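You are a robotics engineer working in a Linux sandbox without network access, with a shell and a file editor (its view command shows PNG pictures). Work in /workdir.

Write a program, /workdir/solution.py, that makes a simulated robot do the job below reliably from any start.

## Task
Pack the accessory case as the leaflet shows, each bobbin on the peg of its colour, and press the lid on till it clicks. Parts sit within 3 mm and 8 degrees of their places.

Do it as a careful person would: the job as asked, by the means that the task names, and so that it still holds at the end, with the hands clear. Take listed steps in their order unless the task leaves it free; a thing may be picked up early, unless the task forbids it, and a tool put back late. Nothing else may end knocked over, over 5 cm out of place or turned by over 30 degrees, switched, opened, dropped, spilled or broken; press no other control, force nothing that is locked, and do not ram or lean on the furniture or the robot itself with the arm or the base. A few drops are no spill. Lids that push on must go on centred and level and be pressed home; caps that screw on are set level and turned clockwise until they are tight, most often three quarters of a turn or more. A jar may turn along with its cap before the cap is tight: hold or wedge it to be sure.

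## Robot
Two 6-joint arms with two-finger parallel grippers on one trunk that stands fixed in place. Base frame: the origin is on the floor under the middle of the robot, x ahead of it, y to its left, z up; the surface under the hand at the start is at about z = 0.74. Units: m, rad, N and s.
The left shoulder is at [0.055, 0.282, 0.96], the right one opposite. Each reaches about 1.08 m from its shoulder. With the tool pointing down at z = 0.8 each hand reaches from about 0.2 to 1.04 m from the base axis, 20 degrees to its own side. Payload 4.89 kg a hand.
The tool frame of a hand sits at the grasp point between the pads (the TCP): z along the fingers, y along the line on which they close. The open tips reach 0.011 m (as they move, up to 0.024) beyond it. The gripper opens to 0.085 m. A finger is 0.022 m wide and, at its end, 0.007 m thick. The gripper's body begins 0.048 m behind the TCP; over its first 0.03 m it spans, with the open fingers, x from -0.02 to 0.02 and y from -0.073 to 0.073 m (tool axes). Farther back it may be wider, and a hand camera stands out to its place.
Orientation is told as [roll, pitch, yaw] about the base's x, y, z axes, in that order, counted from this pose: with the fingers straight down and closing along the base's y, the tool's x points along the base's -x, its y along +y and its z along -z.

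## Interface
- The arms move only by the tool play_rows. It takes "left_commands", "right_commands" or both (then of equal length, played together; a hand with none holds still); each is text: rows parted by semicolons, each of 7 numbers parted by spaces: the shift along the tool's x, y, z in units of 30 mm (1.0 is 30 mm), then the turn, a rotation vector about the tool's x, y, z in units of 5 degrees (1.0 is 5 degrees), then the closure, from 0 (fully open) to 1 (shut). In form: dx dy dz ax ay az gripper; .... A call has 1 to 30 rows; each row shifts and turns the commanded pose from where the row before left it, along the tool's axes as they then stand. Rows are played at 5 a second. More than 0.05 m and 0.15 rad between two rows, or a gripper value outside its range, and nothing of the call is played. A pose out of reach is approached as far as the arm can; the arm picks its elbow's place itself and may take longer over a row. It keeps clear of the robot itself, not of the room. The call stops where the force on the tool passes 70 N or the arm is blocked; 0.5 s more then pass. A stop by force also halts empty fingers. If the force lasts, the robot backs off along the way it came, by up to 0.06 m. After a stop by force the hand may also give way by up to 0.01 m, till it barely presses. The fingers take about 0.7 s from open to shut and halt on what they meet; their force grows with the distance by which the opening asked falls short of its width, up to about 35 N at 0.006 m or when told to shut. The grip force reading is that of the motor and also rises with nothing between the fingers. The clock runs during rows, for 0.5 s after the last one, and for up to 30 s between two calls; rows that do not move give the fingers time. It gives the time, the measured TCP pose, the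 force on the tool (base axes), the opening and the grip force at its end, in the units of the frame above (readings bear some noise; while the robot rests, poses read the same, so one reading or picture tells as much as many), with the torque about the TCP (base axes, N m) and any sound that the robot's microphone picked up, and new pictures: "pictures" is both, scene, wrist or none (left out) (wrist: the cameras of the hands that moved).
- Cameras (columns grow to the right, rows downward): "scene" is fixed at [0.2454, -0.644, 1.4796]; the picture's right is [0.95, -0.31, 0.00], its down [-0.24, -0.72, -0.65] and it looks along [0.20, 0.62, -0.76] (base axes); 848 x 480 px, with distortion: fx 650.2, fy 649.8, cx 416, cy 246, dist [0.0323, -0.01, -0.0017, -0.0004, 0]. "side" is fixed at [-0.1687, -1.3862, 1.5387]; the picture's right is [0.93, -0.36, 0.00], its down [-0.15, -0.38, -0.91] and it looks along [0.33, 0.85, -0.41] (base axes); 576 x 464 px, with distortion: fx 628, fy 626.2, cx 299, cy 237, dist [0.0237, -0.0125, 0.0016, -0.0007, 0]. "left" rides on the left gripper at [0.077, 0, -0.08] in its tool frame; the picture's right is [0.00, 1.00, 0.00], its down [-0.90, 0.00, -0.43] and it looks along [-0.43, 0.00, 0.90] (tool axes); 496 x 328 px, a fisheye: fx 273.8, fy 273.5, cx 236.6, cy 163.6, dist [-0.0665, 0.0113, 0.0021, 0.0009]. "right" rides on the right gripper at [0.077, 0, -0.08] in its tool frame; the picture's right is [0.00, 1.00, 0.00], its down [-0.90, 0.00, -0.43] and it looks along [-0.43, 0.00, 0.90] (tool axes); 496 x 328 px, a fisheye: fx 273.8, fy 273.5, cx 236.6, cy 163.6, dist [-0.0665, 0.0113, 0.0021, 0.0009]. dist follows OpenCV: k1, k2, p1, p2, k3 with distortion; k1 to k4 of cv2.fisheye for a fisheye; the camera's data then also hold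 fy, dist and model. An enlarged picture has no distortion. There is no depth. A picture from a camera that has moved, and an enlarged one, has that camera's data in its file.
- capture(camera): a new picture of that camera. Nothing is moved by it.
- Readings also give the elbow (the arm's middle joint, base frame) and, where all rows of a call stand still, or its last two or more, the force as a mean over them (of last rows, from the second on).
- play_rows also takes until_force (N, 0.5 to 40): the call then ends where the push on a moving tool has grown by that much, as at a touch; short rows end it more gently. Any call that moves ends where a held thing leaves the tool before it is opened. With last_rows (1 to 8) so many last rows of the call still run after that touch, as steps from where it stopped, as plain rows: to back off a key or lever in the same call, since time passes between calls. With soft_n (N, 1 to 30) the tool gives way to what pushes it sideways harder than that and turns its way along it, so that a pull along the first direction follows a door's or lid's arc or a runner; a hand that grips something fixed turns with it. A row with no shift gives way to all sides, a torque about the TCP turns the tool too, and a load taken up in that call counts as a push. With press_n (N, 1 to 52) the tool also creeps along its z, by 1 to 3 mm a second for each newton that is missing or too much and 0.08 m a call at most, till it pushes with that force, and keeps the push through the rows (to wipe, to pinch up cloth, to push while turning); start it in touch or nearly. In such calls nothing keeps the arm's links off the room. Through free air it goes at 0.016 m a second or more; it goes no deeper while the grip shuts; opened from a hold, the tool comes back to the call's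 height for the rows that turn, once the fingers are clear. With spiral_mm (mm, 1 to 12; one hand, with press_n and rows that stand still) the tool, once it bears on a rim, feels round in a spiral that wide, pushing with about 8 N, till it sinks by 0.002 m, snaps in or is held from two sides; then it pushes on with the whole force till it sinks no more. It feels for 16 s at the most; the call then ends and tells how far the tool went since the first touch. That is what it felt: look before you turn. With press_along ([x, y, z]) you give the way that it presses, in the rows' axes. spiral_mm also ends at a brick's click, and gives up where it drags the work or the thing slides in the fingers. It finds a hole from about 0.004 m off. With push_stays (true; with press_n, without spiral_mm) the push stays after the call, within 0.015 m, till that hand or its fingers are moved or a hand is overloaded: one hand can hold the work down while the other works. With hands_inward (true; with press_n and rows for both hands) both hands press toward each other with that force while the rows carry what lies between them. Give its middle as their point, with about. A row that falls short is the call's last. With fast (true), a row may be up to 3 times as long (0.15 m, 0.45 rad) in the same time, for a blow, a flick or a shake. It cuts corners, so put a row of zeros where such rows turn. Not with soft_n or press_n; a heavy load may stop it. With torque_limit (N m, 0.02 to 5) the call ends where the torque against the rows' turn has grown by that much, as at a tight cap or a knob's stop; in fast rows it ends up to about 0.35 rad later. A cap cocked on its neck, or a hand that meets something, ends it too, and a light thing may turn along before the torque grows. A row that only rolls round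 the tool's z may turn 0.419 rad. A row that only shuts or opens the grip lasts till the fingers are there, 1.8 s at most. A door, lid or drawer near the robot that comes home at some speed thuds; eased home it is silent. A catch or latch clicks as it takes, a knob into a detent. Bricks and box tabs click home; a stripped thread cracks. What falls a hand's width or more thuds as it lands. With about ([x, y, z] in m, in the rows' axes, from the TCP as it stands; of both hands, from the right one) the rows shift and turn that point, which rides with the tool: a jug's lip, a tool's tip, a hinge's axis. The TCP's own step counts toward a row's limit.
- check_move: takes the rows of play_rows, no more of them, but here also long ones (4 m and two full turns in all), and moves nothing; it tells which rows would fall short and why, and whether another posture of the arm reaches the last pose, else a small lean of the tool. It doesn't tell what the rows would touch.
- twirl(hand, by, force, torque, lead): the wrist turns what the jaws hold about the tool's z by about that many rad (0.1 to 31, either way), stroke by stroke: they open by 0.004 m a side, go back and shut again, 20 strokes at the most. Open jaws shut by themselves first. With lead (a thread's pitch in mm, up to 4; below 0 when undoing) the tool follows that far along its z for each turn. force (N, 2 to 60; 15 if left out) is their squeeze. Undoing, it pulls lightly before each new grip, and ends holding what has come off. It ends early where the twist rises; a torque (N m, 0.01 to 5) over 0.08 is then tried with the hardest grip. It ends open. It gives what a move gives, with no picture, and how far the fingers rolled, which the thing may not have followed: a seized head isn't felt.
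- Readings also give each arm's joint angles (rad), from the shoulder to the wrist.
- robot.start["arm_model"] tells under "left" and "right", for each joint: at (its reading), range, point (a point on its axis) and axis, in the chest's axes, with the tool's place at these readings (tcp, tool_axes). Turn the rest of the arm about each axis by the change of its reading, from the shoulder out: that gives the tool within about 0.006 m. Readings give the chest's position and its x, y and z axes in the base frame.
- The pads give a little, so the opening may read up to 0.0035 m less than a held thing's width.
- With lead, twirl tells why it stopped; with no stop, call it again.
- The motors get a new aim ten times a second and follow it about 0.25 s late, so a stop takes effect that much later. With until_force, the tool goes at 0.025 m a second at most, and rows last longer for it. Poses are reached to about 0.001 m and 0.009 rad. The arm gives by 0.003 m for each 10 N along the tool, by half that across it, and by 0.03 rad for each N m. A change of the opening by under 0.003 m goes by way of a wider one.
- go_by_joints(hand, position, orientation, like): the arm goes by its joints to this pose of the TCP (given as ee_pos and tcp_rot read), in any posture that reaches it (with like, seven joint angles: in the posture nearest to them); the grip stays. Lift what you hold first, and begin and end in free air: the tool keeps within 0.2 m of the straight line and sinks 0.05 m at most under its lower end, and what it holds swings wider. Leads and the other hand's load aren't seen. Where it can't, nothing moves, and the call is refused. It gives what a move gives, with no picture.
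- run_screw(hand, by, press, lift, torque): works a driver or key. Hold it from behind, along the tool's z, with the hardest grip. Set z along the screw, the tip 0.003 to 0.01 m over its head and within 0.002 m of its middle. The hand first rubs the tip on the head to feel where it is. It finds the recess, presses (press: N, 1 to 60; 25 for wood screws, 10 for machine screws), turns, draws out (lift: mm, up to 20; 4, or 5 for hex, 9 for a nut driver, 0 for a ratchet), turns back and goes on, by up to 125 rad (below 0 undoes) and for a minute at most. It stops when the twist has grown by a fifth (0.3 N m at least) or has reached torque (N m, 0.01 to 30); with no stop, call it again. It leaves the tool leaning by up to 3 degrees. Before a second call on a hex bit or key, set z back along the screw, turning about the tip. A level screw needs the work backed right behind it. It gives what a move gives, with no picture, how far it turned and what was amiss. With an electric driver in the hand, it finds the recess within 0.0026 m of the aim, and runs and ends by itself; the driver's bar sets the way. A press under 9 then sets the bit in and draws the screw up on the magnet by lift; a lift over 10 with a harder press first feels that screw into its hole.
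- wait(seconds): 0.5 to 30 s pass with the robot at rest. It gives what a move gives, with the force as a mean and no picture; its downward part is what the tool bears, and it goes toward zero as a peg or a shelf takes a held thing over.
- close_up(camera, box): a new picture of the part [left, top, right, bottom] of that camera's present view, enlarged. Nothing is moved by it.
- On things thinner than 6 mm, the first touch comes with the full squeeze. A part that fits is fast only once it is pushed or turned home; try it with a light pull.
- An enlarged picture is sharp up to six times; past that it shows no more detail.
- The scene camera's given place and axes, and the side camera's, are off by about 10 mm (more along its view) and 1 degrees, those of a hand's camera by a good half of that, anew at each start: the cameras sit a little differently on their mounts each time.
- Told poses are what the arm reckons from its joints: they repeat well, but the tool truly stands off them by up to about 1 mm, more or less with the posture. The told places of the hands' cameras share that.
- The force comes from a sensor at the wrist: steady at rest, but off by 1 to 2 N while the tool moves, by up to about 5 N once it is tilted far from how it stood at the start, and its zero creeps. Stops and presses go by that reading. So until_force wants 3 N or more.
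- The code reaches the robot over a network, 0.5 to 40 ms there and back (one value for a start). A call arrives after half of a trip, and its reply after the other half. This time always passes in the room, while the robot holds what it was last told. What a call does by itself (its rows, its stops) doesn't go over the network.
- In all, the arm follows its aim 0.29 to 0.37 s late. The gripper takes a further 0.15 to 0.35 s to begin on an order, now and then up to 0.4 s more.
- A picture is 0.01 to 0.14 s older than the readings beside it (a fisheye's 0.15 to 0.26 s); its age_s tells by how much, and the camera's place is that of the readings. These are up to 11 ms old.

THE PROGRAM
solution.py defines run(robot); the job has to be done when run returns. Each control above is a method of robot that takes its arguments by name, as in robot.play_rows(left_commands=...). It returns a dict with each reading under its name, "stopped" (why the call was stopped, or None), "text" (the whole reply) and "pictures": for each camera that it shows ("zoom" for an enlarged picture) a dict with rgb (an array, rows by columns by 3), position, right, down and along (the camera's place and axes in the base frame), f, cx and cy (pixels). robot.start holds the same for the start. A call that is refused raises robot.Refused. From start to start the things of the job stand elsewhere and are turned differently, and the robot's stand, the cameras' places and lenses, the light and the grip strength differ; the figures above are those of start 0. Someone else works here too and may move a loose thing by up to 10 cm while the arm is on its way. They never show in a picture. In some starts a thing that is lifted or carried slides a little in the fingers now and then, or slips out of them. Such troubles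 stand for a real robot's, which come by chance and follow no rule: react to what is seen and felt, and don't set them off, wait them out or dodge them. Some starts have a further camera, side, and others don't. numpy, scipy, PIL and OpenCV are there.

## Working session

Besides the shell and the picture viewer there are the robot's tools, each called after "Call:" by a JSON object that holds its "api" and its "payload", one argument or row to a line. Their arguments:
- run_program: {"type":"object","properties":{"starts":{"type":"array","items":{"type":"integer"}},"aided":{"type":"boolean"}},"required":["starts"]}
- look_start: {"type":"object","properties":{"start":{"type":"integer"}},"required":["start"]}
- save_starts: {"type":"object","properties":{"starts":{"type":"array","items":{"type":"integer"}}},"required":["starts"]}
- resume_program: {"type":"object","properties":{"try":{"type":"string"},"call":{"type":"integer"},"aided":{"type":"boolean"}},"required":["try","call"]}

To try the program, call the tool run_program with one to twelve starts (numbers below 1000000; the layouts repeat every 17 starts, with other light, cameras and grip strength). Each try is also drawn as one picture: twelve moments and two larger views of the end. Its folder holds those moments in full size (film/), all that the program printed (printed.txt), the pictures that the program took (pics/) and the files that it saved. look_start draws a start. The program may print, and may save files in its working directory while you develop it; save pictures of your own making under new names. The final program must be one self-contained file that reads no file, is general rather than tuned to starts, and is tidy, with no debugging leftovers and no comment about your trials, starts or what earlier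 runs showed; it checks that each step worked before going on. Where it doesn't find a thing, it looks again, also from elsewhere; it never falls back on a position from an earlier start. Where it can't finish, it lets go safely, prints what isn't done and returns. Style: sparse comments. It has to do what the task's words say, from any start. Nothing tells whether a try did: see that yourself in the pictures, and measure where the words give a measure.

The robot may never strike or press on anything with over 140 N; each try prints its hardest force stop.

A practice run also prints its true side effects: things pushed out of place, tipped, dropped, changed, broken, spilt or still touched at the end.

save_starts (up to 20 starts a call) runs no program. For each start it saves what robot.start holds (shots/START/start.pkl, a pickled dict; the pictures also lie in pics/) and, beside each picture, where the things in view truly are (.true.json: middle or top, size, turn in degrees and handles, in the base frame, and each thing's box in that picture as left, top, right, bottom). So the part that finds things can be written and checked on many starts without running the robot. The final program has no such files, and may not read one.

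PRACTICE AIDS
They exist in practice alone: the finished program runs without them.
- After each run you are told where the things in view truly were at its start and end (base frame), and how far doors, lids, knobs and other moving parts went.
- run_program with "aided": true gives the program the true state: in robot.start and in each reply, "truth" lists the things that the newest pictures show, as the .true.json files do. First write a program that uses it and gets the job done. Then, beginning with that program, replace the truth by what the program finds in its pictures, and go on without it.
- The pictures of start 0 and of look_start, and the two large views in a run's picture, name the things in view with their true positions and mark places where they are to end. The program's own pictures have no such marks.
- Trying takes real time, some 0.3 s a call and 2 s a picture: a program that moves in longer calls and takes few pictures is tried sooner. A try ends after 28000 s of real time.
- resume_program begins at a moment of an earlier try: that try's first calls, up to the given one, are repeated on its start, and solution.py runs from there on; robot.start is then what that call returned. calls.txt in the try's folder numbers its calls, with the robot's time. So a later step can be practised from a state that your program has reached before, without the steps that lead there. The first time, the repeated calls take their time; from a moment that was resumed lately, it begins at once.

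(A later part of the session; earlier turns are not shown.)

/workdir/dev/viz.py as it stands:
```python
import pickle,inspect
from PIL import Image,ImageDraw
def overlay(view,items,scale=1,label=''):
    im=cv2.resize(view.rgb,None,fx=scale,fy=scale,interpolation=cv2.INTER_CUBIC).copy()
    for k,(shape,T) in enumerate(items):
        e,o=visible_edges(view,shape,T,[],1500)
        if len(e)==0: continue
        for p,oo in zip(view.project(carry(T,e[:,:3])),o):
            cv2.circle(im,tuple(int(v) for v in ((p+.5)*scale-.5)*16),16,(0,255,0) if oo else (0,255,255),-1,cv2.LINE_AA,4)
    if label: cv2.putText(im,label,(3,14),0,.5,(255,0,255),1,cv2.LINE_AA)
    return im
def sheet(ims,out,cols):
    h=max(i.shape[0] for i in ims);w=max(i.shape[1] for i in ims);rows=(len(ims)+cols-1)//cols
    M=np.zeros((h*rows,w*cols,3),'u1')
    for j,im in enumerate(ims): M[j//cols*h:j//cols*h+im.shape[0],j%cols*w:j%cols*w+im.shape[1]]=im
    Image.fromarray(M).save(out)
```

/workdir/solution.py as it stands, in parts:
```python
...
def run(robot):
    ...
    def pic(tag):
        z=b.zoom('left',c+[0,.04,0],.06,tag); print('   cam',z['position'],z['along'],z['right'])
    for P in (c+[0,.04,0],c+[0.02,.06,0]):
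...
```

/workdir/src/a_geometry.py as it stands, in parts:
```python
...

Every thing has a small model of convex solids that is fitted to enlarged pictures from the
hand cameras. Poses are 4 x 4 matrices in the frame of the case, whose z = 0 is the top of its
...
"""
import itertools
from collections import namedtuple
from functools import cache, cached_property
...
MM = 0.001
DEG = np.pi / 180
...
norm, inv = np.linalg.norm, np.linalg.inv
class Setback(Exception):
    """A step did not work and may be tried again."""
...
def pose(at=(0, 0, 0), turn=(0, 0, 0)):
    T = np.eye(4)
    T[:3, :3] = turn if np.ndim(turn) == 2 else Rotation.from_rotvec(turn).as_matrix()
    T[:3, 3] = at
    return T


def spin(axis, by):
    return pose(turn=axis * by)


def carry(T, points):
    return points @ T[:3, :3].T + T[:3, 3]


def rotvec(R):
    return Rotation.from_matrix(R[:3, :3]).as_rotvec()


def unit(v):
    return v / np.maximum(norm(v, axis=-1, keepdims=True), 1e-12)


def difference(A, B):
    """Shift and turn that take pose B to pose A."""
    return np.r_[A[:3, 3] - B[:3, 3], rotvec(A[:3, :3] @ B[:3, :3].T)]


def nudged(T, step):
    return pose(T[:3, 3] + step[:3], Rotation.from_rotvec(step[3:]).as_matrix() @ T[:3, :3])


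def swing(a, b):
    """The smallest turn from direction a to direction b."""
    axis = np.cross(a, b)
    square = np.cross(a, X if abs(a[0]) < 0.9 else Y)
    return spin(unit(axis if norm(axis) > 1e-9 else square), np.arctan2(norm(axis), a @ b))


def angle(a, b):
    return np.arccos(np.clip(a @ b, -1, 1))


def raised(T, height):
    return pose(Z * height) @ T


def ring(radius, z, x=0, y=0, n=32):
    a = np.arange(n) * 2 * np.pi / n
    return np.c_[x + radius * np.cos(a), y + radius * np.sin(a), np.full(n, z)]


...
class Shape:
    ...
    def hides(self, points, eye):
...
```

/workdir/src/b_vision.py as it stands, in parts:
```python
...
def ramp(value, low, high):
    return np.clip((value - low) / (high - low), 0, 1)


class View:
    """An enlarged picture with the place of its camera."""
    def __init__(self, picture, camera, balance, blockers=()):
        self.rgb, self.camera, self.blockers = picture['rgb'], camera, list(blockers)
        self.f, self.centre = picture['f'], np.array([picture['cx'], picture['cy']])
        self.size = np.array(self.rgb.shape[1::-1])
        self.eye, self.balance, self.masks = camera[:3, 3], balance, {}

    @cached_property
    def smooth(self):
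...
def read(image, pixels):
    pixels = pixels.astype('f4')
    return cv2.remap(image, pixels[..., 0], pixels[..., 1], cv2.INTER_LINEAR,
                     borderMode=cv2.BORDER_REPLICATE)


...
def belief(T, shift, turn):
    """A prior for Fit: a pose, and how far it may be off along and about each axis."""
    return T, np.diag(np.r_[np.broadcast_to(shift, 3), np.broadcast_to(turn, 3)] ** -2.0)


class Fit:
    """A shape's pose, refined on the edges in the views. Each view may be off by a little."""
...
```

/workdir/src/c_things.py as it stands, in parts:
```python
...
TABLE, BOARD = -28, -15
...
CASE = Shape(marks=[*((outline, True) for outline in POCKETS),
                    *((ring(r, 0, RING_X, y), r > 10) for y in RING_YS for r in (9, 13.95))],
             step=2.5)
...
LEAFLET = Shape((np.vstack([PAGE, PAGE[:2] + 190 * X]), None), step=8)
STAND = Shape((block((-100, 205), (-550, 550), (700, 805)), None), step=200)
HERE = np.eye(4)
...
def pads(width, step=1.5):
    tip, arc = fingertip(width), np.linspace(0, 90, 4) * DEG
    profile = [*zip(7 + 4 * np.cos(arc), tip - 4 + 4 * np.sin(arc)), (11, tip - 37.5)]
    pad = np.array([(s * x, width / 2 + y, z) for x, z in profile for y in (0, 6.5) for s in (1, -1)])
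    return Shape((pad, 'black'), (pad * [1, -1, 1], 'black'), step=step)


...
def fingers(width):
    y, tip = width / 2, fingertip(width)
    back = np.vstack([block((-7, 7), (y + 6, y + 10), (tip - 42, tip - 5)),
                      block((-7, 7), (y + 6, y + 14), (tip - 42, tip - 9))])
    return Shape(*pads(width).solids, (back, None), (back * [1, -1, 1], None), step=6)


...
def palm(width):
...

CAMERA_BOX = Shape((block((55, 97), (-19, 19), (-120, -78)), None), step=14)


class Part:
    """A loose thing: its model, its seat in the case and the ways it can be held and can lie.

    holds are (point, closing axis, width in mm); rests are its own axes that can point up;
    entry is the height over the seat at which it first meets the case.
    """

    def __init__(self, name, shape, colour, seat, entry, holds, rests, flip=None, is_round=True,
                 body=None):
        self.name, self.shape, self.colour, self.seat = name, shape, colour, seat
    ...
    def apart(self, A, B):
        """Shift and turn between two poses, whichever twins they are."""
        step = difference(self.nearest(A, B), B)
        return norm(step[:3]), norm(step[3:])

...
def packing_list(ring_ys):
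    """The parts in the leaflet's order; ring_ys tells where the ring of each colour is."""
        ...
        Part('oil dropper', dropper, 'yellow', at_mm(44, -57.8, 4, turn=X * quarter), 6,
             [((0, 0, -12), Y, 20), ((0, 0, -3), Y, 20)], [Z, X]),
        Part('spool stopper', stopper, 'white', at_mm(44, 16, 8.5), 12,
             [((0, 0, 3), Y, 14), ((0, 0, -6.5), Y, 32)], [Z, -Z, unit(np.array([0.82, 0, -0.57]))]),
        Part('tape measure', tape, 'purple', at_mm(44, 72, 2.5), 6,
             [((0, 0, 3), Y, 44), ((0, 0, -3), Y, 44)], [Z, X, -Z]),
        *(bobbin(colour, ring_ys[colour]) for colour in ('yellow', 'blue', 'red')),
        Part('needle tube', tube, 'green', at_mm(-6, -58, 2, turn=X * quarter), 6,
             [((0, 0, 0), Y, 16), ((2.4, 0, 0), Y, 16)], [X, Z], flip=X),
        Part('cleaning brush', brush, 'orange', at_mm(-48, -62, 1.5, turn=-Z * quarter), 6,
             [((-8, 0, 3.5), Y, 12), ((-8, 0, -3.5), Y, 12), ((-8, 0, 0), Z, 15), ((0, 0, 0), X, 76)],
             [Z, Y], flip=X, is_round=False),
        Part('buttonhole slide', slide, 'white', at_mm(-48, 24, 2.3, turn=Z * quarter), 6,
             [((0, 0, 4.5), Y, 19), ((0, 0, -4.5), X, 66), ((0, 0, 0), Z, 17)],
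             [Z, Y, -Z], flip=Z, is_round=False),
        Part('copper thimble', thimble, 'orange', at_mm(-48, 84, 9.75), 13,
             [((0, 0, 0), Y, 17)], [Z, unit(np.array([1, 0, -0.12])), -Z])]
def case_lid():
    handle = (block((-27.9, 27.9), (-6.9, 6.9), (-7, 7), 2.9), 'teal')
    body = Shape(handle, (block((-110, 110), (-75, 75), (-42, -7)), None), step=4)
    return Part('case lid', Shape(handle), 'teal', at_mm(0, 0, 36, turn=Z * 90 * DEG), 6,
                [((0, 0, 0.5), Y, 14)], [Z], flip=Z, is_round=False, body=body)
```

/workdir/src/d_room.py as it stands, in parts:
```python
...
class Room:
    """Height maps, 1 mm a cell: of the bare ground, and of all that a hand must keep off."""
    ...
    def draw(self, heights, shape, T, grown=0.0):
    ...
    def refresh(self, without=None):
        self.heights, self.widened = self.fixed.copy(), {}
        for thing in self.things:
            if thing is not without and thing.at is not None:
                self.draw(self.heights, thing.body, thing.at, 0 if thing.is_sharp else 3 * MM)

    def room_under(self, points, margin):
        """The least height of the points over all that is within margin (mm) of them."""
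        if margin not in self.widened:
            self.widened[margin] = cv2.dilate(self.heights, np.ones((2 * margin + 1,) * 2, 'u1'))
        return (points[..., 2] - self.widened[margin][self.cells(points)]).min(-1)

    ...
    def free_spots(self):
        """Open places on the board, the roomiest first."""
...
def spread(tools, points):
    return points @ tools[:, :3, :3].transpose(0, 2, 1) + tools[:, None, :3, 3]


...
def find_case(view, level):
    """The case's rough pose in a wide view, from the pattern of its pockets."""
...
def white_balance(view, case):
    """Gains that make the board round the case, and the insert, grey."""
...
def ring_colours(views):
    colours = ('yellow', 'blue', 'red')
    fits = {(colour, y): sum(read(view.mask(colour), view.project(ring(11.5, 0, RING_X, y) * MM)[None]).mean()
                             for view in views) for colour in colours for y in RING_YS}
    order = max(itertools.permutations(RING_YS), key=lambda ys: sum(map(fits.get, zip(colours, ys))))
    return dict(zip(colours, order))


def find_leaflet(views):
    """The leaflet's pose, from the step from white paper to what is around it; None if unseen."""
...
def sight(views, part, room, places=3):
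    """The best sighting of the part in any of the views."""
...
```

```bash
cd /workdir && cat > src/e_arm.py <<'E'
# ---------------------------------------------------------------- an arm and its camera

DOWN = pose(turn=np.diag([-1.0, 1.0, -1.0]))
MOUNT = pose((0.077, 0, -0.08), np.array([(0, 1, 0), (-0.9026, 0, -0.4305), (-0.4305, 0, 0.9026)]).T)
SURFACE = 0.74
OPEN = 85


def line(A, B, pace=0.04, wind=0.0):
    """Poses from A to B, a row apart and slower at both ends; wind adds to the tool's roll."""
    shift, tilt = (B - A)[:3, 3], rotvec(swing(A[:3, 2], B[:3, 2]))
    roll = rotvec(inv(pose(turn=tilt) @ A) @ B)[2] + wind
    need = max(norm(shift) / pace, (norm(tilt) + abs(roll)) / 0.14)
    count = int(np.ceil(need)) + 2 if need > 1e-6 else 0
    steps = np.array([min(i + 1, count - i, 3) for i in range(count)])
    return [nudged(A, np.r_[shift, tilt] * t) @ spin(Z, roll * t) for t in steps.cumsum() / steps.sum()]


class Arm:
    """Moves one hand and takes its pictures. Finger openings are in mm."""

    def __init__(self, robot, side, room):
        self.robot, self.side, self.room = robot, side, room
        self.sign = 1 if side == 'left' else -1
        self.lens = robot.start['pictures'][side]
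        self.shoulder = np.add(robot.start['chest position'], robot.start['arm_model'][side]['point'][0])
        self.case = pose((0.55, 0, SURFACE - TABLE * MM))
        self.mount, self.balance, self.is_calibrated = MOUNT, np.ones(3), False
        self.opening, self.load, self.reply = OPEN, None, robot.start
        self.aim = self.tool = self.reading()

    def reading(self):
        turn = Rotation.from_euler('xyz', self.reply[f'{self.side}_tcp_rot']).as_matrix()
        return inv(self.case) @ pose(self.reply[f'{self.side}_ee_pos'], turn) @ DOWN

    @property
    def width(self):
        return self.reply[f'{self.side}_width'] / MM

    def set_case(self, case):
        change = inv(case) @ self.case
        self.case, self.aim, self.tool = case, change @ self.aim, change @ self.tool

    def posture(self, tools):
        """For each tool pose: how strained the arm is (1 at its limits), the roll and the wrist."""
        T = self.case @ tools
        y, z = T[:, :3, 1], T[:, :3, 2]
        hub = T[:, :3, 3] - 0.242 * z - self.shoulder
        offset, out = -0.134 * self.sign, norm(hub[:, :2], axis=1)
        heading = np.arctan2(hub[:, 1], hub[:, 0]) - np.arcsin(offset / np.maximum(out, 0.135))
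        across = np.c_[-np.sin(heading), np.cos(heading), 0 * heading]
        link = unit(np.cross(z, across))
        wrist = hub - 0.1 * link - offset * across
        span = norm(wrist, axis=1)
        roll = np.arctan2((y * link).sum(1), (y * np.cross(link, z)).sum(1))
        strain = np.max([(span - 0.7) / 0.1, (0.3 - span) / 0.1, (0.3 - out) / 0.1,
                         (np.abs(roll) - 2.6) / 0.35, (np.abs((z * across).sum(1)) - 0.8) / 0.13], axis=0)
        joints = np.stack([hub, hub - 0.1 * link, wrist], 1) + self.shoulder
        return np.maximum(strain, 0), roll, carry(inv(self.case), joints)

    def effort(self, tools):
        """A cost for holding each pose; infinite if out of reach or if the wrist lacks room."""
        strain, _, joints = self.posture(tools)
        return np.where((strain < 1) & (self.room.room_under(joints, 55) > 0.07), 0.6 * strain ** 2, np.inf)

    def is_free(self, tools):
        """Whether the hand and its load pass well over everything."""
        points = np.vstack(hand_points(round(self.width), 0))
        if self.load:
            part, held = self.load
            points = np.vstack([points, carry(held, thinned(part.body.skin, 6 * MM))])
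        return self.room.room_under(spread(tools, points), 10) > 6 * MM

    def routes(self, start, goal):
        """Clear paths that rise, cross over and sink, the lowest and shortest first."""
        for detour, rise in itertools.product((False, True), (0, 0.02, 0.05, 0.1, 0.16, 0.23, 0.3)):
            top = max(start[2, 3], goal[2, 3]) + rise
            up, over = raised(start, top - start[2, 3]), raised(goal, top - goal[2, 3])
            corner = pose(Z * top) @ DOWN if detour else up
            for wind in (0, 2 * np.pi, -2 * np.pi):
                crossing = [up, *line(up, corner), *line(corner, over, wind=wind)]
                path = [*line(start, up), *crossing[1:], *line(over, goal)] or [goal]
                tools = np.array(path)
                strain, roll, _ = self.posture(tools)
                if np.abs(np.diff(roll)).max(initial=0) > 1 or not np.isfinite(self.effort(tools[2:])).all():
                    continue
                between = [B for A, C in itertools.pairwise(crossing) for B in (line(A, C) or [C])]
                if self.is_free(np.array([up, *between])).all():
                    yield path

    def rows(self, path):
        steps = [inv(A) @ B for A, B in itertools.pairwise([self.aim, *path])]
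        rows = [(*step[:3, 3] / 0.03, *rotvec(step) / (5 * DEG), 1 - self.opening / OPEN) for step in steps]
        return {f'{self.side}_commands': ';'.join(' '.join(f'{v:.5f}' for v in row) for row in rows)}

    def can_follow(self, path):
        sample = [path[i] for i in np.linspace(0, len(path) - 1, min(len(path), 30)).round().astype(int)]
        try:
            return 'every row is in reach' in self.robot.check_move(**self.rows(sample))['text']
        except self.robot.Refused:
            return False

    def take(self, reply):
        before = self.reading()
        self.reply = reply
        self.tool = nudged(self.tool, difference(self.reading(), before))

    def play(self, path, still=0, **options):
        """Leads the tool through the poses; tells why it stopped short, or None."""
        path = [*path, *[path[-1] if path else self.aim] * still]
        for first in range(0, len(path), 30):
            part = path[first:first + 30]
            self.take(self.robot.play_rows(**self.rows(part), **options))
            self.aim, why = part[-1], self.reply['stopped']
            miss = difference(self.tool, self.aim)
            if not why and (norm(miss[:3]) > 0.015 or norm(miss[3:]) > 0.08):
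                why = 'the arm fell short'
            if why or 'press_n' in options:
                self.aim = self.tool
            if why:
                return why
        return None

    def move(self, path, still=3):
        why = self.play(path, still)
        if why:
            raise Setback(why)

    def travel(self, goal, still=3):
        for path in itertools.islice(self.routes(self.aim, goal), 4):
            if self.can_follow(path):
                return self.move(path, still)
        raise Setback('there is no clear way')

    def feel(self, goal, pace, force=5):
        """Goes straight to the goal, or until the hand meets something."""
        count = int(np.ceil(norm((goal - self.aim)[:3, 3]) / pace))
        step = difference(goal, self.aim)
        return self.play([nudged(self.aim, step * (k + 1) / count) for k in range(count)], until_force=force)

    def grip(self, opening):
        self.opening = float(np.clip(opening, 0, OPEN))
        self.play([], still=3)

    def park(self):
        goal = inv(self.case) @ pose((0.46, 0.53 * self.sign, SURFACE + 0.33)) @ DOWN
        if norm((goal - self.aim)[:3, 3]) > 0.03:
            self.travel(goal, still=0)

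    def picture(self, box):
        picture = self.robot.close_up(camera=self.side, box=[int(v) for v in box])['pictures']['zoom']
        axes = Rotation.from_matrix(np.stack([picture[key] for key in ('right', 'down', 'along')], 1))
        self.aim = self.tool = inv(self.case) @ pose(picture['position'], axes.as_matrix()) @ inv(MOUNT)
        hand = [(shape(round(self.width)), self.tool) for shape in (fingers, palm)]
        return View(picture, self.tool @ self.mount, self.balance, hand)

    def zoom(self, point, radius):
        """An enlarged picture of the ball round a point."""
        lens = self.lens
        ray = carry(inv(self.tool @ self.mount), point)
        off = angle(unit(ray), Z)
        bent = off * np.polyval([*lens['dist'][::-1], 1], off ** 2)
        size = np.array(lens['rgb'].shape[1::-1])
        middle = np.clip((lens['cx'], lens['cy']) + lens['f'] * bent * unit(ray[:2]), 20, size - 20)
        half = np.clip(lens['f'] * radius / norm(ray), 30, 190)
        return self.picture([*np.maximum(middle - half, 0), *np.minimum(middle + half, size)])

    def viewpoints(self, point, distance, earlier=(), yaws=range(0, 360, 15), leans=(14, 0, -16)):
        """Tool poses from which the camera sees the point, and their costs.

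        Poses close by are cheap, those that see it as the earlier views did are dear.
        """
        ahead = self.mount[:3, 3] + distance * spin(Y, -14 * DEG)[:3, 2]
        tools = np.array([pose(point, Z * yaw * DEG) @ DOWN @ spin(Y, lean * DEG) @ pose(-ahead)
                          for yaw in yaws for lean in leans])
        eyes = (tools @ self.mount)[:, :3, 3]
        sights = unit(eyes - point)
        costs = self.effort(tools) + 2 * (1 - sights[:, 2]) + np.where(self.is_free(tools), 0, np.inf)
        costs += [0.3 * norm(difference(tool, self.aim)[3:]) for tool in tools]
        for view in earlier:
            costs += 3 * np.exp(-(norm(sights - unit(view.eye - point), axis=1) / 0.45) ** 2)
        for shape, place in self.room.leaflet:
            costs += 3 * shape.hides(carry(inv(place), eyes), carry(inv(place), point))
        return tools, costs

    def look(self, point, radius, distance, **choice):
        tools, costs = self.viewpoints(point, distance, **choice)
        for k in np.argsort(costs)[:6]:
            if np.isfinite(costs[k]):
                with contextlib.suppress(Setback):
                    self.opening = OPEN if self.load is None else self.opening
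                    self.travel(tools[k])
                    return self.zoom(point, radius)
        raise Setback('there is no place to look from')

    def calibrate(self):
        """Finds how the camera truly sits, and the case's pose, from its fingers and the case."""
        pictures = []
        for yaw in (0, 75, -75):
            view = self.look(np.zeros(3), 0.14, 0.37, yaws=yaw + np.array([0, 15, -15]), leans=(0, -10))
            pictures.append((view, self.tool, CASE, 1.5e-3))
        view = self.picture((80, 130, 400, 328))
        view.blockers = []
        pictures.append((view, self.tool, pads(round(self.width)), 4e-3))
        guess = np.zeros(12)

        def placed(guess, tool, shape):
            return tool @ self.mount @ nudged(HERE, guess[:6]), nudged(HERE, guess[6:]) if shape is CASE else tool

        def misfit(guess):
            found = [guess[:6] / np.repeat((0.006, 0.012), 3),
                     rotvec(self.case @ nudged(HERE, guess[6:]))[:2] / 0.003]
            for tool, shape, seen, weight in sightings:
                camera, T = placed(guess, tool, shape)
                found.append(weight @ difference(camera @ seen, T))
            return np.concatenate(found)

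        for reaches in ((8, 8, 6, 4, 2, 1, 1), (2, 1, 1, 0.5), (1, 0.5)):
            sightings, scores = [], []
            for view, tool, shape, turn_error in pictures:
                if shape is not CASE and reaches[0] > 2:
                    continue
                view.camera, T = placed(guess, tool, shape)
                fit = Fit([view], shape, T, reaches, most=400)
                errors = inv(fit.information + np.eye(6)) + np.diag(np.repeat((3e-4, turn_error), 3) ** 2)
                sightings.append((tool, shape, inv(view.camera) @ fit.T, inv(np.linalg.cholesky(errors))))
                scores.append(fit.score)
            guess = least_squares(misfit, guess, loss='soft_l1', x_scale=1e-3).x
        if min(scores[:3]) < 0.4:
            raise Setback('the case was not seen clearly')
        self.mount, self.is_calibrated = self.mount @ nudged(HERE, guess[:6]), True
        change = nudged(HERE, guess[6:])
        self.set_case(self.case @ change)
        for view, *_ in pictures:
            view.camera = inv(change) @ view.camera
        self.balance = white_balance(pictures[0][0], HERE)
        return [view.rebalanced(self.balance) for view, *_ in pictures[:3]]
E
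python - <<'E'
import re
p='/workdir/src/b_vision.py';s=open(p).read()
s=s.replace("""        self.eye, self.balance, self.masks = camera[:3, 3], balance, {}

""","""        self.balance, self.masks = balance, {}

    @property
    def eye(self):
        return self.camera[:3, 3]

    def rebalanced(self, balance):
        return View(self.picture, self.camera, balance)

""").replace("""        self.rgb, self.camera, self.blockers = picture['rgb'], camera, list(blockers)
""","""        self.picture, self.rgb, self.camera, self.blockers = picture, picture['rgb'], camera, blockers
""")
open(p,'w').write(s)
p='/workdir/src/a_geometry.py';s=open(p).read()
s=s.replace("import itertools\n","import contextlib\nimport itertools\n")
s=s.replace("def ring(radius","""def thinned(points, cell):
    return points[np.unique(np.floor(points / cell), axis=0, return_index=True)[1]]


def ring(radius""")
open(p,'w').write(s)
p='/workdir/src/c_things.py';s=open(p).read()
s=s.replace("""step=14)

""","""step=14)


@cache
def hand_points(width, spare):
    \"\"\"Points on the fingers, shut to the width and opened by spare, and on the rest of the hand.\"\"\"
    wide = min(width + spare, 85)
    tips = [fingers(w) for w in {width, wide}]
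    outline = np.vstack([*(shape.corners for shape in tips), *(thinned(shape.skin, 6 * MM) for shape in tips)])
    return outline, thinned(np.vstack([palm(wide).corners, palm(wide).skin, CAMERA_BOX.skin]), 12 * MM)

""")
open(p,'w').write(s)
E
cat > build.py <<'E'
import sys,glob
src='\n\n'.join(open(f).read().rstrip('\n')+'\n' for f in sorted(glob.glob('/workdir/src/*.py')))
for extra in sys.argv[1:]:
    src+='\n\n'+open(f'/workdir/dev/{extra}.py').read()
open('/workdir/solution.py','w').write(src)
print(len(src.splitlines()),'lines')
E
cat > dev/load.py <<'E'
import sys,glob,json,time,pickle
for f in sorted(glob.glob('/workdir/src/*.py'))+['/workdir/dev/viz.py']: exec(compile(open(f).read(),f,'exec'))
np.set_printoptions(suppress=True,precision=3,linewidth=170)
E
python - <<'E'
exec(open('/workdir/dev/load.py').read())
t=time.time();R=Room();print('room',time.time()-t)
for p in packing_list(dict(yellow=12,blue=48,red=84))+[case_lid()]:
    t=time.time();g=p.grasps;t1=time.time();n=len(p.templates);print(p.name,len(g[0]),round(t1-t,2),n,round(time.time()-t1,2),len(p.shape.skin))
print([len(a) for a in hand_points(20,14)])
E
```

```text
room 0.033975839614868164
oil dropper 1152 0.24 459 0.03 2824
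spool stopper 690 0.19 216 0.02 1362
tape measure 1152 0.14 288 0.02 1515
yellow bobbin 576 0.06 80 0.01 1030
blue bobbin 576 0.06 80 0.01 1030
red bobbin 576 0.06 80 0.01 1030
needle tube 1152 0.17 205 0.01 1959
cleaning brush 2304 0.5 2491 0.15 2036
buttonhole slide 1728 0.32 2352 0.14 1720
copper thimble 574 0.05 162 0.01 884
case lid 90 0.15 1872 0.11 1735
[462, 283]
```

```bash
cd /workdir && cat > src/f_plan.py <<'E'
# ---------------------------------------------------------------- choosing how to hold and carry

SPARE, RELEASE = 14, 7
STAND_OFF, HOVER, LEAST_ROOM, MOST_DROP = 0.07, 0.032, 0.7 * MM, 3 * MM
Move = namedtuple('Move', 'arm lying grasp width target')


def backed(tool, by=STAND_OFF):
    return tool @ pose(-Z * by)


def tightness(room, tools, width, placing):
    """A cost for how little room the hand has in each pose; infinite where it doesn't fit."""
    tips, body = hand_points(width, RELEASE if placing else SPARE)
    costs = np.full(len(tools), np.inf)
    for rows in np.array_split(np.arange(len(tools)), len(tools) // 1000 + 1):
        points = spread(tools[rows], tips)
        lack = LEAST_ROOM - room.room_under(points, 1)
        fits = lack < (MOST_DROP if placing else 0)
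        rows, points, lack = rows[fits], points[fits], lack[fits]
        drop = np.maximum(lack, 0)
        near, wide = (room.room_under(points, margin) + drop for margin in (3, 8))
        above = room.room_under(spread(tools[rows], body), 10)
        cost = (200 * drop + (0.1 if placing else 0.6) * ramp(lack, -2 * MM, 0) + 0.8 * ramp(near, 0, -3 * MM)
                + 0.25 * ramp(wide, 0, -3 * MM) + 0.4 * ramp(above, 12 * MM, 4 * MM))
        costs[rows] = np.where(above > 4 * MM, cost, np.inf)
    return costs


def pose_costs(room, arms, tools, widths, placing):
    """For each arm and tool pose, how poor that pose is for picking or for placing."""
    tilt = np.arccos(np.clip(-tools[:, 2, 2], -1, 1))
    costs = np.full((len(arms), len(tools)), np.inf)
    rows = np.flatnonzero(tilt < 68 * DEG)
    for cost, arm in zip(costs, arms):
        cost[rows] = arm.effort(tools[rows]) + arm.effort(backed(tools[rows])) + arm.shunned(tools[rows])
    for width in np.unique(widths):
        rows = np.isfinite(costs).any(0) & (widths == width)
        costs[:, rows] += tightness(room, tools[rows], int(width), placing)
    if placing:
        eyes = (tools @ MOUNT)[:, :3, 3] - tools[:, :3, 3]
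        costs += 0.15 * (unit(tools[:, :2, 3]) * eyes[:, :2]).sum(1) / 0.077 + 0.15
    return costs + (1.5 if placing else 0.6) * tilt ** 2


def grasp_costs(room, arms, part, T, placing):
    """Costs by arm, grasp and twin of the part's pose."""
    grasps, widths, _ = part.grasps
    tools = part.twins(T)[None] @ grasps[:, None]
    costs = pose_costs(room, arms, tools.reshape(-1, 4, 4), widths.repeat(tools.shape[1]), placing)
    return costs.reshape(len(arms), *tools.shape[:2])


def stages(room, part):
    """Poses in which the part can be put down on the board to be taken anew."""
    found = []
    for spot, up in itertools.product(room.free_spots(), part.rests):
        for turn in np.arange(1 if part.is_round and abs(up[2]) > 0.99 else 8) * 45 * DEG:
            T = pose((*spot, 0), Z * turn) @ swing(up, Z)
            T = raised(T, BOARD * MM - carry(T, part.body.corners)[:, 2].min())
            if (room.room_under(carry(T, part.body.skin), 4) > -MM
                    and all(np.greater(part.apart(T, other), (0.01, 0.1)).any() for other in found)):
                found.append(T)
    return found


def approach_is_free(room, tool, width, placing):
    tools = np.array([backed(tool, by) for by in np.arange(0, STAND_OFF, 0.006)])
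    return np.isfinite(tightness(room, tools, width, placing)).all()


def moves(room, arms, part, penalties):
    """Next moves for the part, the best first: to its seat, or to a stage on the way there."""
    grasps, widths, poor = part.grasps
    picks = grasp_costs(room, arms, part, part.at, False) + np.array(penalties)[:, None, None]
    seats = grasp_costs(room, arms, part, part.seat, True).min(2) + poor
    targets, totals = [part.seat], [picks + seats[..., None]]
    if totals[0].min() > 3.5:
        targets += stages(room, part)
        tables = [grasp_costs(room, arms, part, T, False).min(2) for T in targets[1:]]
        direct = [(table + seats).min() + 2 for table in tables]
        for table, onward in zip(tables, direct):
            onward = min(onward, *((table + other + poor).min() + 2 + rest for other, rest in zip(tables, direct)))
            totals.append(picks + (table + poor + onward)[..., None])
    totals, twins = np.array(totals), part.twins(part.at)
    for index in np.argsort(totals, axis=None)[:300]:
        target, arm, grasp, twin = np.unravel_index(index, totals.shape)
        tool = twins[twin] @ grasps[grasp]
        if (np.isfinite(totals.flat[index]) and np.isfinite(arms[arm].shunned(tool[None])[0])
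                and approach_is_free(room, tool, int(widths[grasp]), False)):
            yield Move(arms[arm], twins[twin], grasps[grasp], int(widths[grasp]), targets[target])
E
cat > src/g_job.py <<'E'
# ---------------------------------------------------------------- the job

TILES = [(-150, -110), (70, -110), (70, 100), (70, 310), (-150, 310), (-150, 100), (-70, -290)]
OUTER_TILES = [(-150, -450), (70, -450), (150, -250), (150, 0), (150, 250), (70, 500), (-150, 500)]
GOOD, FAIR = 0.7, 0.45
ATTEMPTS = 10


class Job:
    def __init__(self, robot):
        self.room = Room()
        self.arms = [Arm(robot, side, self.room) for side in ('left', 'right')]
        self.arm, self.parts, self.lid = self.arms[0], [], case_lid()

    def use(self, arm):
        if arm is not self.arm:
            self.arm.park()
            self.arm = arm
        if not arm.is_calibrated:
            arm.calibrate()
        return arm

    def look(self, point, radius, distance, earlier=()):
        self.room.refresh()
        arm = min(self.arms, key=lambda arm: arm.viewpoints(point, distance, earlier)[1].min()
                  + (arm is not self.arm))
        view = self.use(arm).look(point, radius, distance, earlier=earlier)
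        view.blockers = [*view.blockers, *self.room.leaflet]
        return view

    def look_at_tile(self, tile, earlier=()):
        return self.look(np.array([*tile, BOARD]) * MM, 0.15, 0.33, earlier)

    def locate_case(self):
        arm = self.arm
        for x, y in ((0, 0), (0, 0.2), (0, -0.2), (0.15, 0), (-0.15, 0)):
            with contextlib.suppress(Setback):
                rough = find_case(arm.look(np.array([x, y, 0]), 0.3, 0.42, yaws=[0], leans=[-10]), 0)
                view = arm.zoom(rough[:3, 3], 0.15)
                fit = Fit([view], CASE, rough, (8, 8, 6, 4, 2, 1), prior=belief(rough, 0.03, (0.02, 0.02, 0.1)))
                if fit.score > FAIR:
                    arm.set_case(arm.case @ fit.T)
                    return arm.calibrate()
        raise Setback('the case was not found')

    def locate_leaflet(self):
        views = []
        for y in (0, 0.15, -0.15):
            with contextlib.suppress(Setback):
                views.append(self.arm.look(np.array([0.2, y, 0.03]), 0.3, 0.45, yaws=[0, 20, -20], leans=[-25]))
                place = find_leaflet(views[-1:])
                if place is not None:
                    return place
        raise Setback('the leaflet was not found')

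    def survey(self):
        room, (first, second) = self.room, self.arms
        second.park()
        self.parts = packing_list(ring_colours(self.locate_case()))
        second.set_case(first.case)
        room.leaflet = [(LEAFLET, self.locate_leaflet())]
        room.draw(room.fixed, *room.leaflet[0], 5 * MM)
        room.draw(room.fixed, STAND, inv(first.case))
        room.things = [self.lid, *self.parts]
        views = [self.look_at_tile(tile) for tile in TILES]
        for part in sorted(room.things, key=lambda part: (part.colour == 'white', -part.body.radius)):
            found = sight(views, part, room)
            if found.merit > FAIR:
                part.at = found.T
        for part in room.things:
            if part.at is None:
                self.find(part)
E
cat > dev/log.py <<'E'
# ---- development logging
import pickle, time, traceback, sys
LOG = []
_picture = Arm.picture


def _logged_picture(self, box):
    view = _picture(self, box)
    f, names = sys._getframe(1), []
    while f and len(names) < 6:
        names.append(f.f_code.co_name)
        f = f.f_back
    LOG.append(dict(side=self.side, by=names, png=cv2.imencode('.png', view.rgb)[1], f=view.f, centre=view.centre,
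                    camera=view.camera, tool=self.tool, width=self.width, case=self.case, mount=self.mount,
                    balance=self.balance, t=self.reply['t'], leaflet=[T for _, T in self.room.leaflet],
                    things={p.name: p.at for p in self.room.things},
                    load=self.load and (self.load[0].name, self.load[1])))
    return view


Arm.picture = _logged_picture
np.set_printoptions(suppress=True, precision=2, linewidth=170)


def save_log(job):
    pickle.dump(dict(log=LOG, arms={a.side: (a.case, a.mount, a.balance) for a in job.arms},
                     leaflet=[T for _, T in job.room.leaflet], seats={p.name: p.seat for p in job.parts},
                     things={p.name: p.at for p in job.room.things}), open('log.pkl', 'wb'))
E
cat > dev/survey_only.py <<'E'
def run(robot):
    job = Job(robot)
    job.find = lambda part: print('NOT FOUND', part.name)
    try:
        job.survey()
        arm = job.arm
        print('t', arm.reply['t'], 'case', arm.case[:3, 3] * 1e3, rotvec(arm.case) * 1e3, 'mount', difference(arm.mount, MOUNT) * 1e3)
        for p in job.room.things:
            if p.at is not None:
                print(p.name, (arm.case @ p.at)[:3, 3] * 1e3, round(angle(p.at[:3, 2], Z) / DEG))
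    except Exception:
        print(traceback.format_exc())
    save_log(job)
E
python - <<'E'
p='/workdir/src/e_arm.py';s=open(p).read()
s=s.replace("""        self.opening, self.load, self.reply = OPEN, None, robot.start
""","""        self.opening, self.load, self.reply, self.failures = OPEN, None, robot.start, []
""")
s=s.replace("""    def is_free(self""","""    def shunned(self, tools):
        \"\"\"A cost for being like a pose that has failed.\"\"\"
        costs = np.zeros(len(tools))
        for tool, cost in self.failures:
            alike = ((norm(tools[:, :3, 3] - tool[:3, 3], axis=1) < 0.02)
                     & (norm(tools[:, :3, :3] - tool[:3, :3], axis=(1, 2)) < 0.5))
            costs[alike] += cost
        return costs

    def is_free(self""")
open(p,'w').write(s)
p='/workdir/src/c_things.py';s=open(p).read()
s=s.replace("[((0, 0, 0), Y, 16), ((2.4, 0, 0), Y, 16)]","[((0, 0, 0), Y, 16)]")
open(p,'w').write(s)
E
python build.py log survey_only
```

```text
1310 lines
```

Call:
{"api": "run_program", "payload": {
  "starts": [0]
}}

```text
start 0: the program ran to its end; ended at 52 s after 40 calls; force stops 0; side effects: none; picture: runs/005_start0/film.png
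truly, at the start (base frame, m): plastic bobbin middle [0.34, 0.045, 0.767], turned -90.0 degrees; plastic bobbin middle [0.34, -0.015, 0.767], turned -90.0 degrees; plastic bobbin middle [0.34, 0.105, 0.767], turned -90.0 degrees; spool stopper middle [0.257, -0.079, 0.748], turned -125.0 degrees; copper thimble middle [0.331, -0.099, 0.763], turned -48.0 degrees; tape measure middle [0.286, 0.292, 0.761], turned 95.0 degrees; oil dropper middle [0.566, 0.341, 0.776], turned 41.0 degrees; needle tube middle [0.53, 0.255, 0.765], turned 150.0 degrees; buttonhole slide middle [0.463, 0.362, 0.748], turned 47.0 degrees; cleaning brush middle [0.259, 0.199, 0.754], turned -61.0 degrees; case lid middle [0.365, -0.268, 0.775], turned -15.0 degrees; accessory leaflet middle [0.709, 0.04, 0.873], turned -85.0 degrees; accessory case middle [0.47, 0.005, 0.767], turned -90.0 degrees; accessory board middle [0.425, 0.005, 0.753], turned -90.0 degrees
truly, at the end (base frame, m): plastic bobbin middle [0.34, 0.045, 0.767], turned -90.0 degrees; plastic bobbin middle [0.34, -0.015, 0.767], turned -90.0 degrees; plastic bobbin middle [0.34, 0.105, 0.767], turned -90.0 degrees; spool stopper middle [0.257, -0.079, 0.748], turned -125.0 degrees; copper thimble middle [0.331, -0.099, 0.763], turned -48.0 degrees; tape measure middle [0.286, 0.292, 0.761], turned 95.0 degrees; oil dropper middle [0.566, 0.341, 0.776], turned 41.0 degrees; needle tube middle [0.53, 0.255, 0.765], turned 150.0 degrees; buttonhole slide middle [0.463, 0.362, 0.748], turned 47.0 degrees; cleaning brush middle [0.259, 0.199, 0.754], turned -61.0 degrees; case lid middle [0.365, -0.268, 0.775], turned -15.0 degrees; accessory case middle [0.47, 0.005, 0.767], turned -90.0 degrees; accessory board middle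 [0.425, 0.005, 0.753], turned -90.0 degrees
NOT FOUND spool stopper
NOT FOUND buttonhole slide
t 51.9 case [469.61   4.82 762.23] [-0.76  0.94  3.09] mount [  0.5   -3.05  -2.84  -6.44  -0.67 -12.17]
case lid [432.97  50.2  841.28] 27
oil dropper [566.24 341.13 769.37] 0
tape measure [284.23 291.43 757.99] 7
yellow bobbin [338.08 105.29 761.14] 0
blue bobbin [339.33 -15.36 761.18] 0
red bobbin [338.39  44.43 762.24] 11
needle tube [530.24 254.9  758.75] 90
cleaning brush [256.97 198.79 747.82] 13
copper thimble [330.94 -99.23 758.26] 155
```

```bash
cd /workdir && cat >> dev/load.py <<'E'
def load(run):
    d=glob.glob(f'/workdir/runs/{run:03d}_*')[0] if isinstance(run,int) else run
    return pickle.load(open(d+'/log.pkl','rb'))
def toview(e,block=True):
    pic=dict(rgb=cv2.imdecode(e['png'],1),f=e['f'],cx=e['centre'][0],cy=e['centre'][1])
    w=round(e['width'])
    return View(pic,e['camera'],e['balance'],[(fingers(w),e['tool']),(palm(w),e['tool']),*[(LEAFLET,T) for T in e['leaflet']]] if block else [])
E
python - <<'E'
exec(open('/workdir/dev/load.py').read())
D=load(5)
ims=[overlay(toview(e),[],1,f"{i} {e['by'][1:3]}") for i,e in enumerate(D['log'])]
sheet(ims,'view/a.png',4)
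for e in D['log']: print(e['t'],e['by'],e['f'],e['tool'][:3,3])
E
```

```text
8.1 ['zoom', 'look', 'locate_case', 'survey', 'run', '<module>'] 227.3 [-0.082 -0.     0.319]
8.1 ['zoom', 'locate_case', 'survey', 'run', '<module>', '_run_code'] 514.8 [-0.082 -0.     0.319]
11.2 ['zoom', 'look', 'calibrate', 'locate_case', 'survey', 'run'] 521.0 [-0.013  0.     0.279]
15.1 ['zoom', 'look', 'calibrate', 'locate_case', 'survey', 'run'] 523.8 [-0.006 -0.011  0.279]
20.3 ['zoom', 'look', 'calibrate', 'locate_case', 'survey', 'run'] 523.8 [-0.005  0.011  0.279]
20.3 ['calibrate', 'locate_case', 'survey', 'run', '<module>', '_run_code'] 296.3 [-0.005  0.011  0.279]
25.3 ['zoom', 'look', 'locate_leaflet', 'survey', 'run', '<module>'] 243.9 [0.033 0.063 0.338]
30.0 ['zoom', 'look', 'look', 'look_at_tile', 'survey', 'run'] 414.9 [-0.152 -0.107  0.223]
33.6 ['zoom', 'look', 'look', 'look_at_tile', 'survey', 'run'] 414.7 [ 0.069 -0.106  0.222]
37.1 ['zoom', 'look', 'look', 'look_at_tile', 'survey', 'run'] 414.9 [0.07  0.103 0.223]
40.6 ['zoom', 'look', 'look', 'look_at_tile', 'survey', 'run'] 416.8 [0.069 0.314 0.223]
44.0 ['zoom', 'look', 'look', 'look_at_tile', 'survey', 'run'] 412.8 [-0.096  0.299  0.215]
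47.5 ['zoom', 'look', 'look', 'look_at_tile', 'survey', 'run'] 414.9 [-0.096  0.088  0.216]
51.9 ['zoom', 'look', 'look', 'look_at_tile', 'survey', 'run'] 412.8 [-0.07  -0.286  0.221]
```

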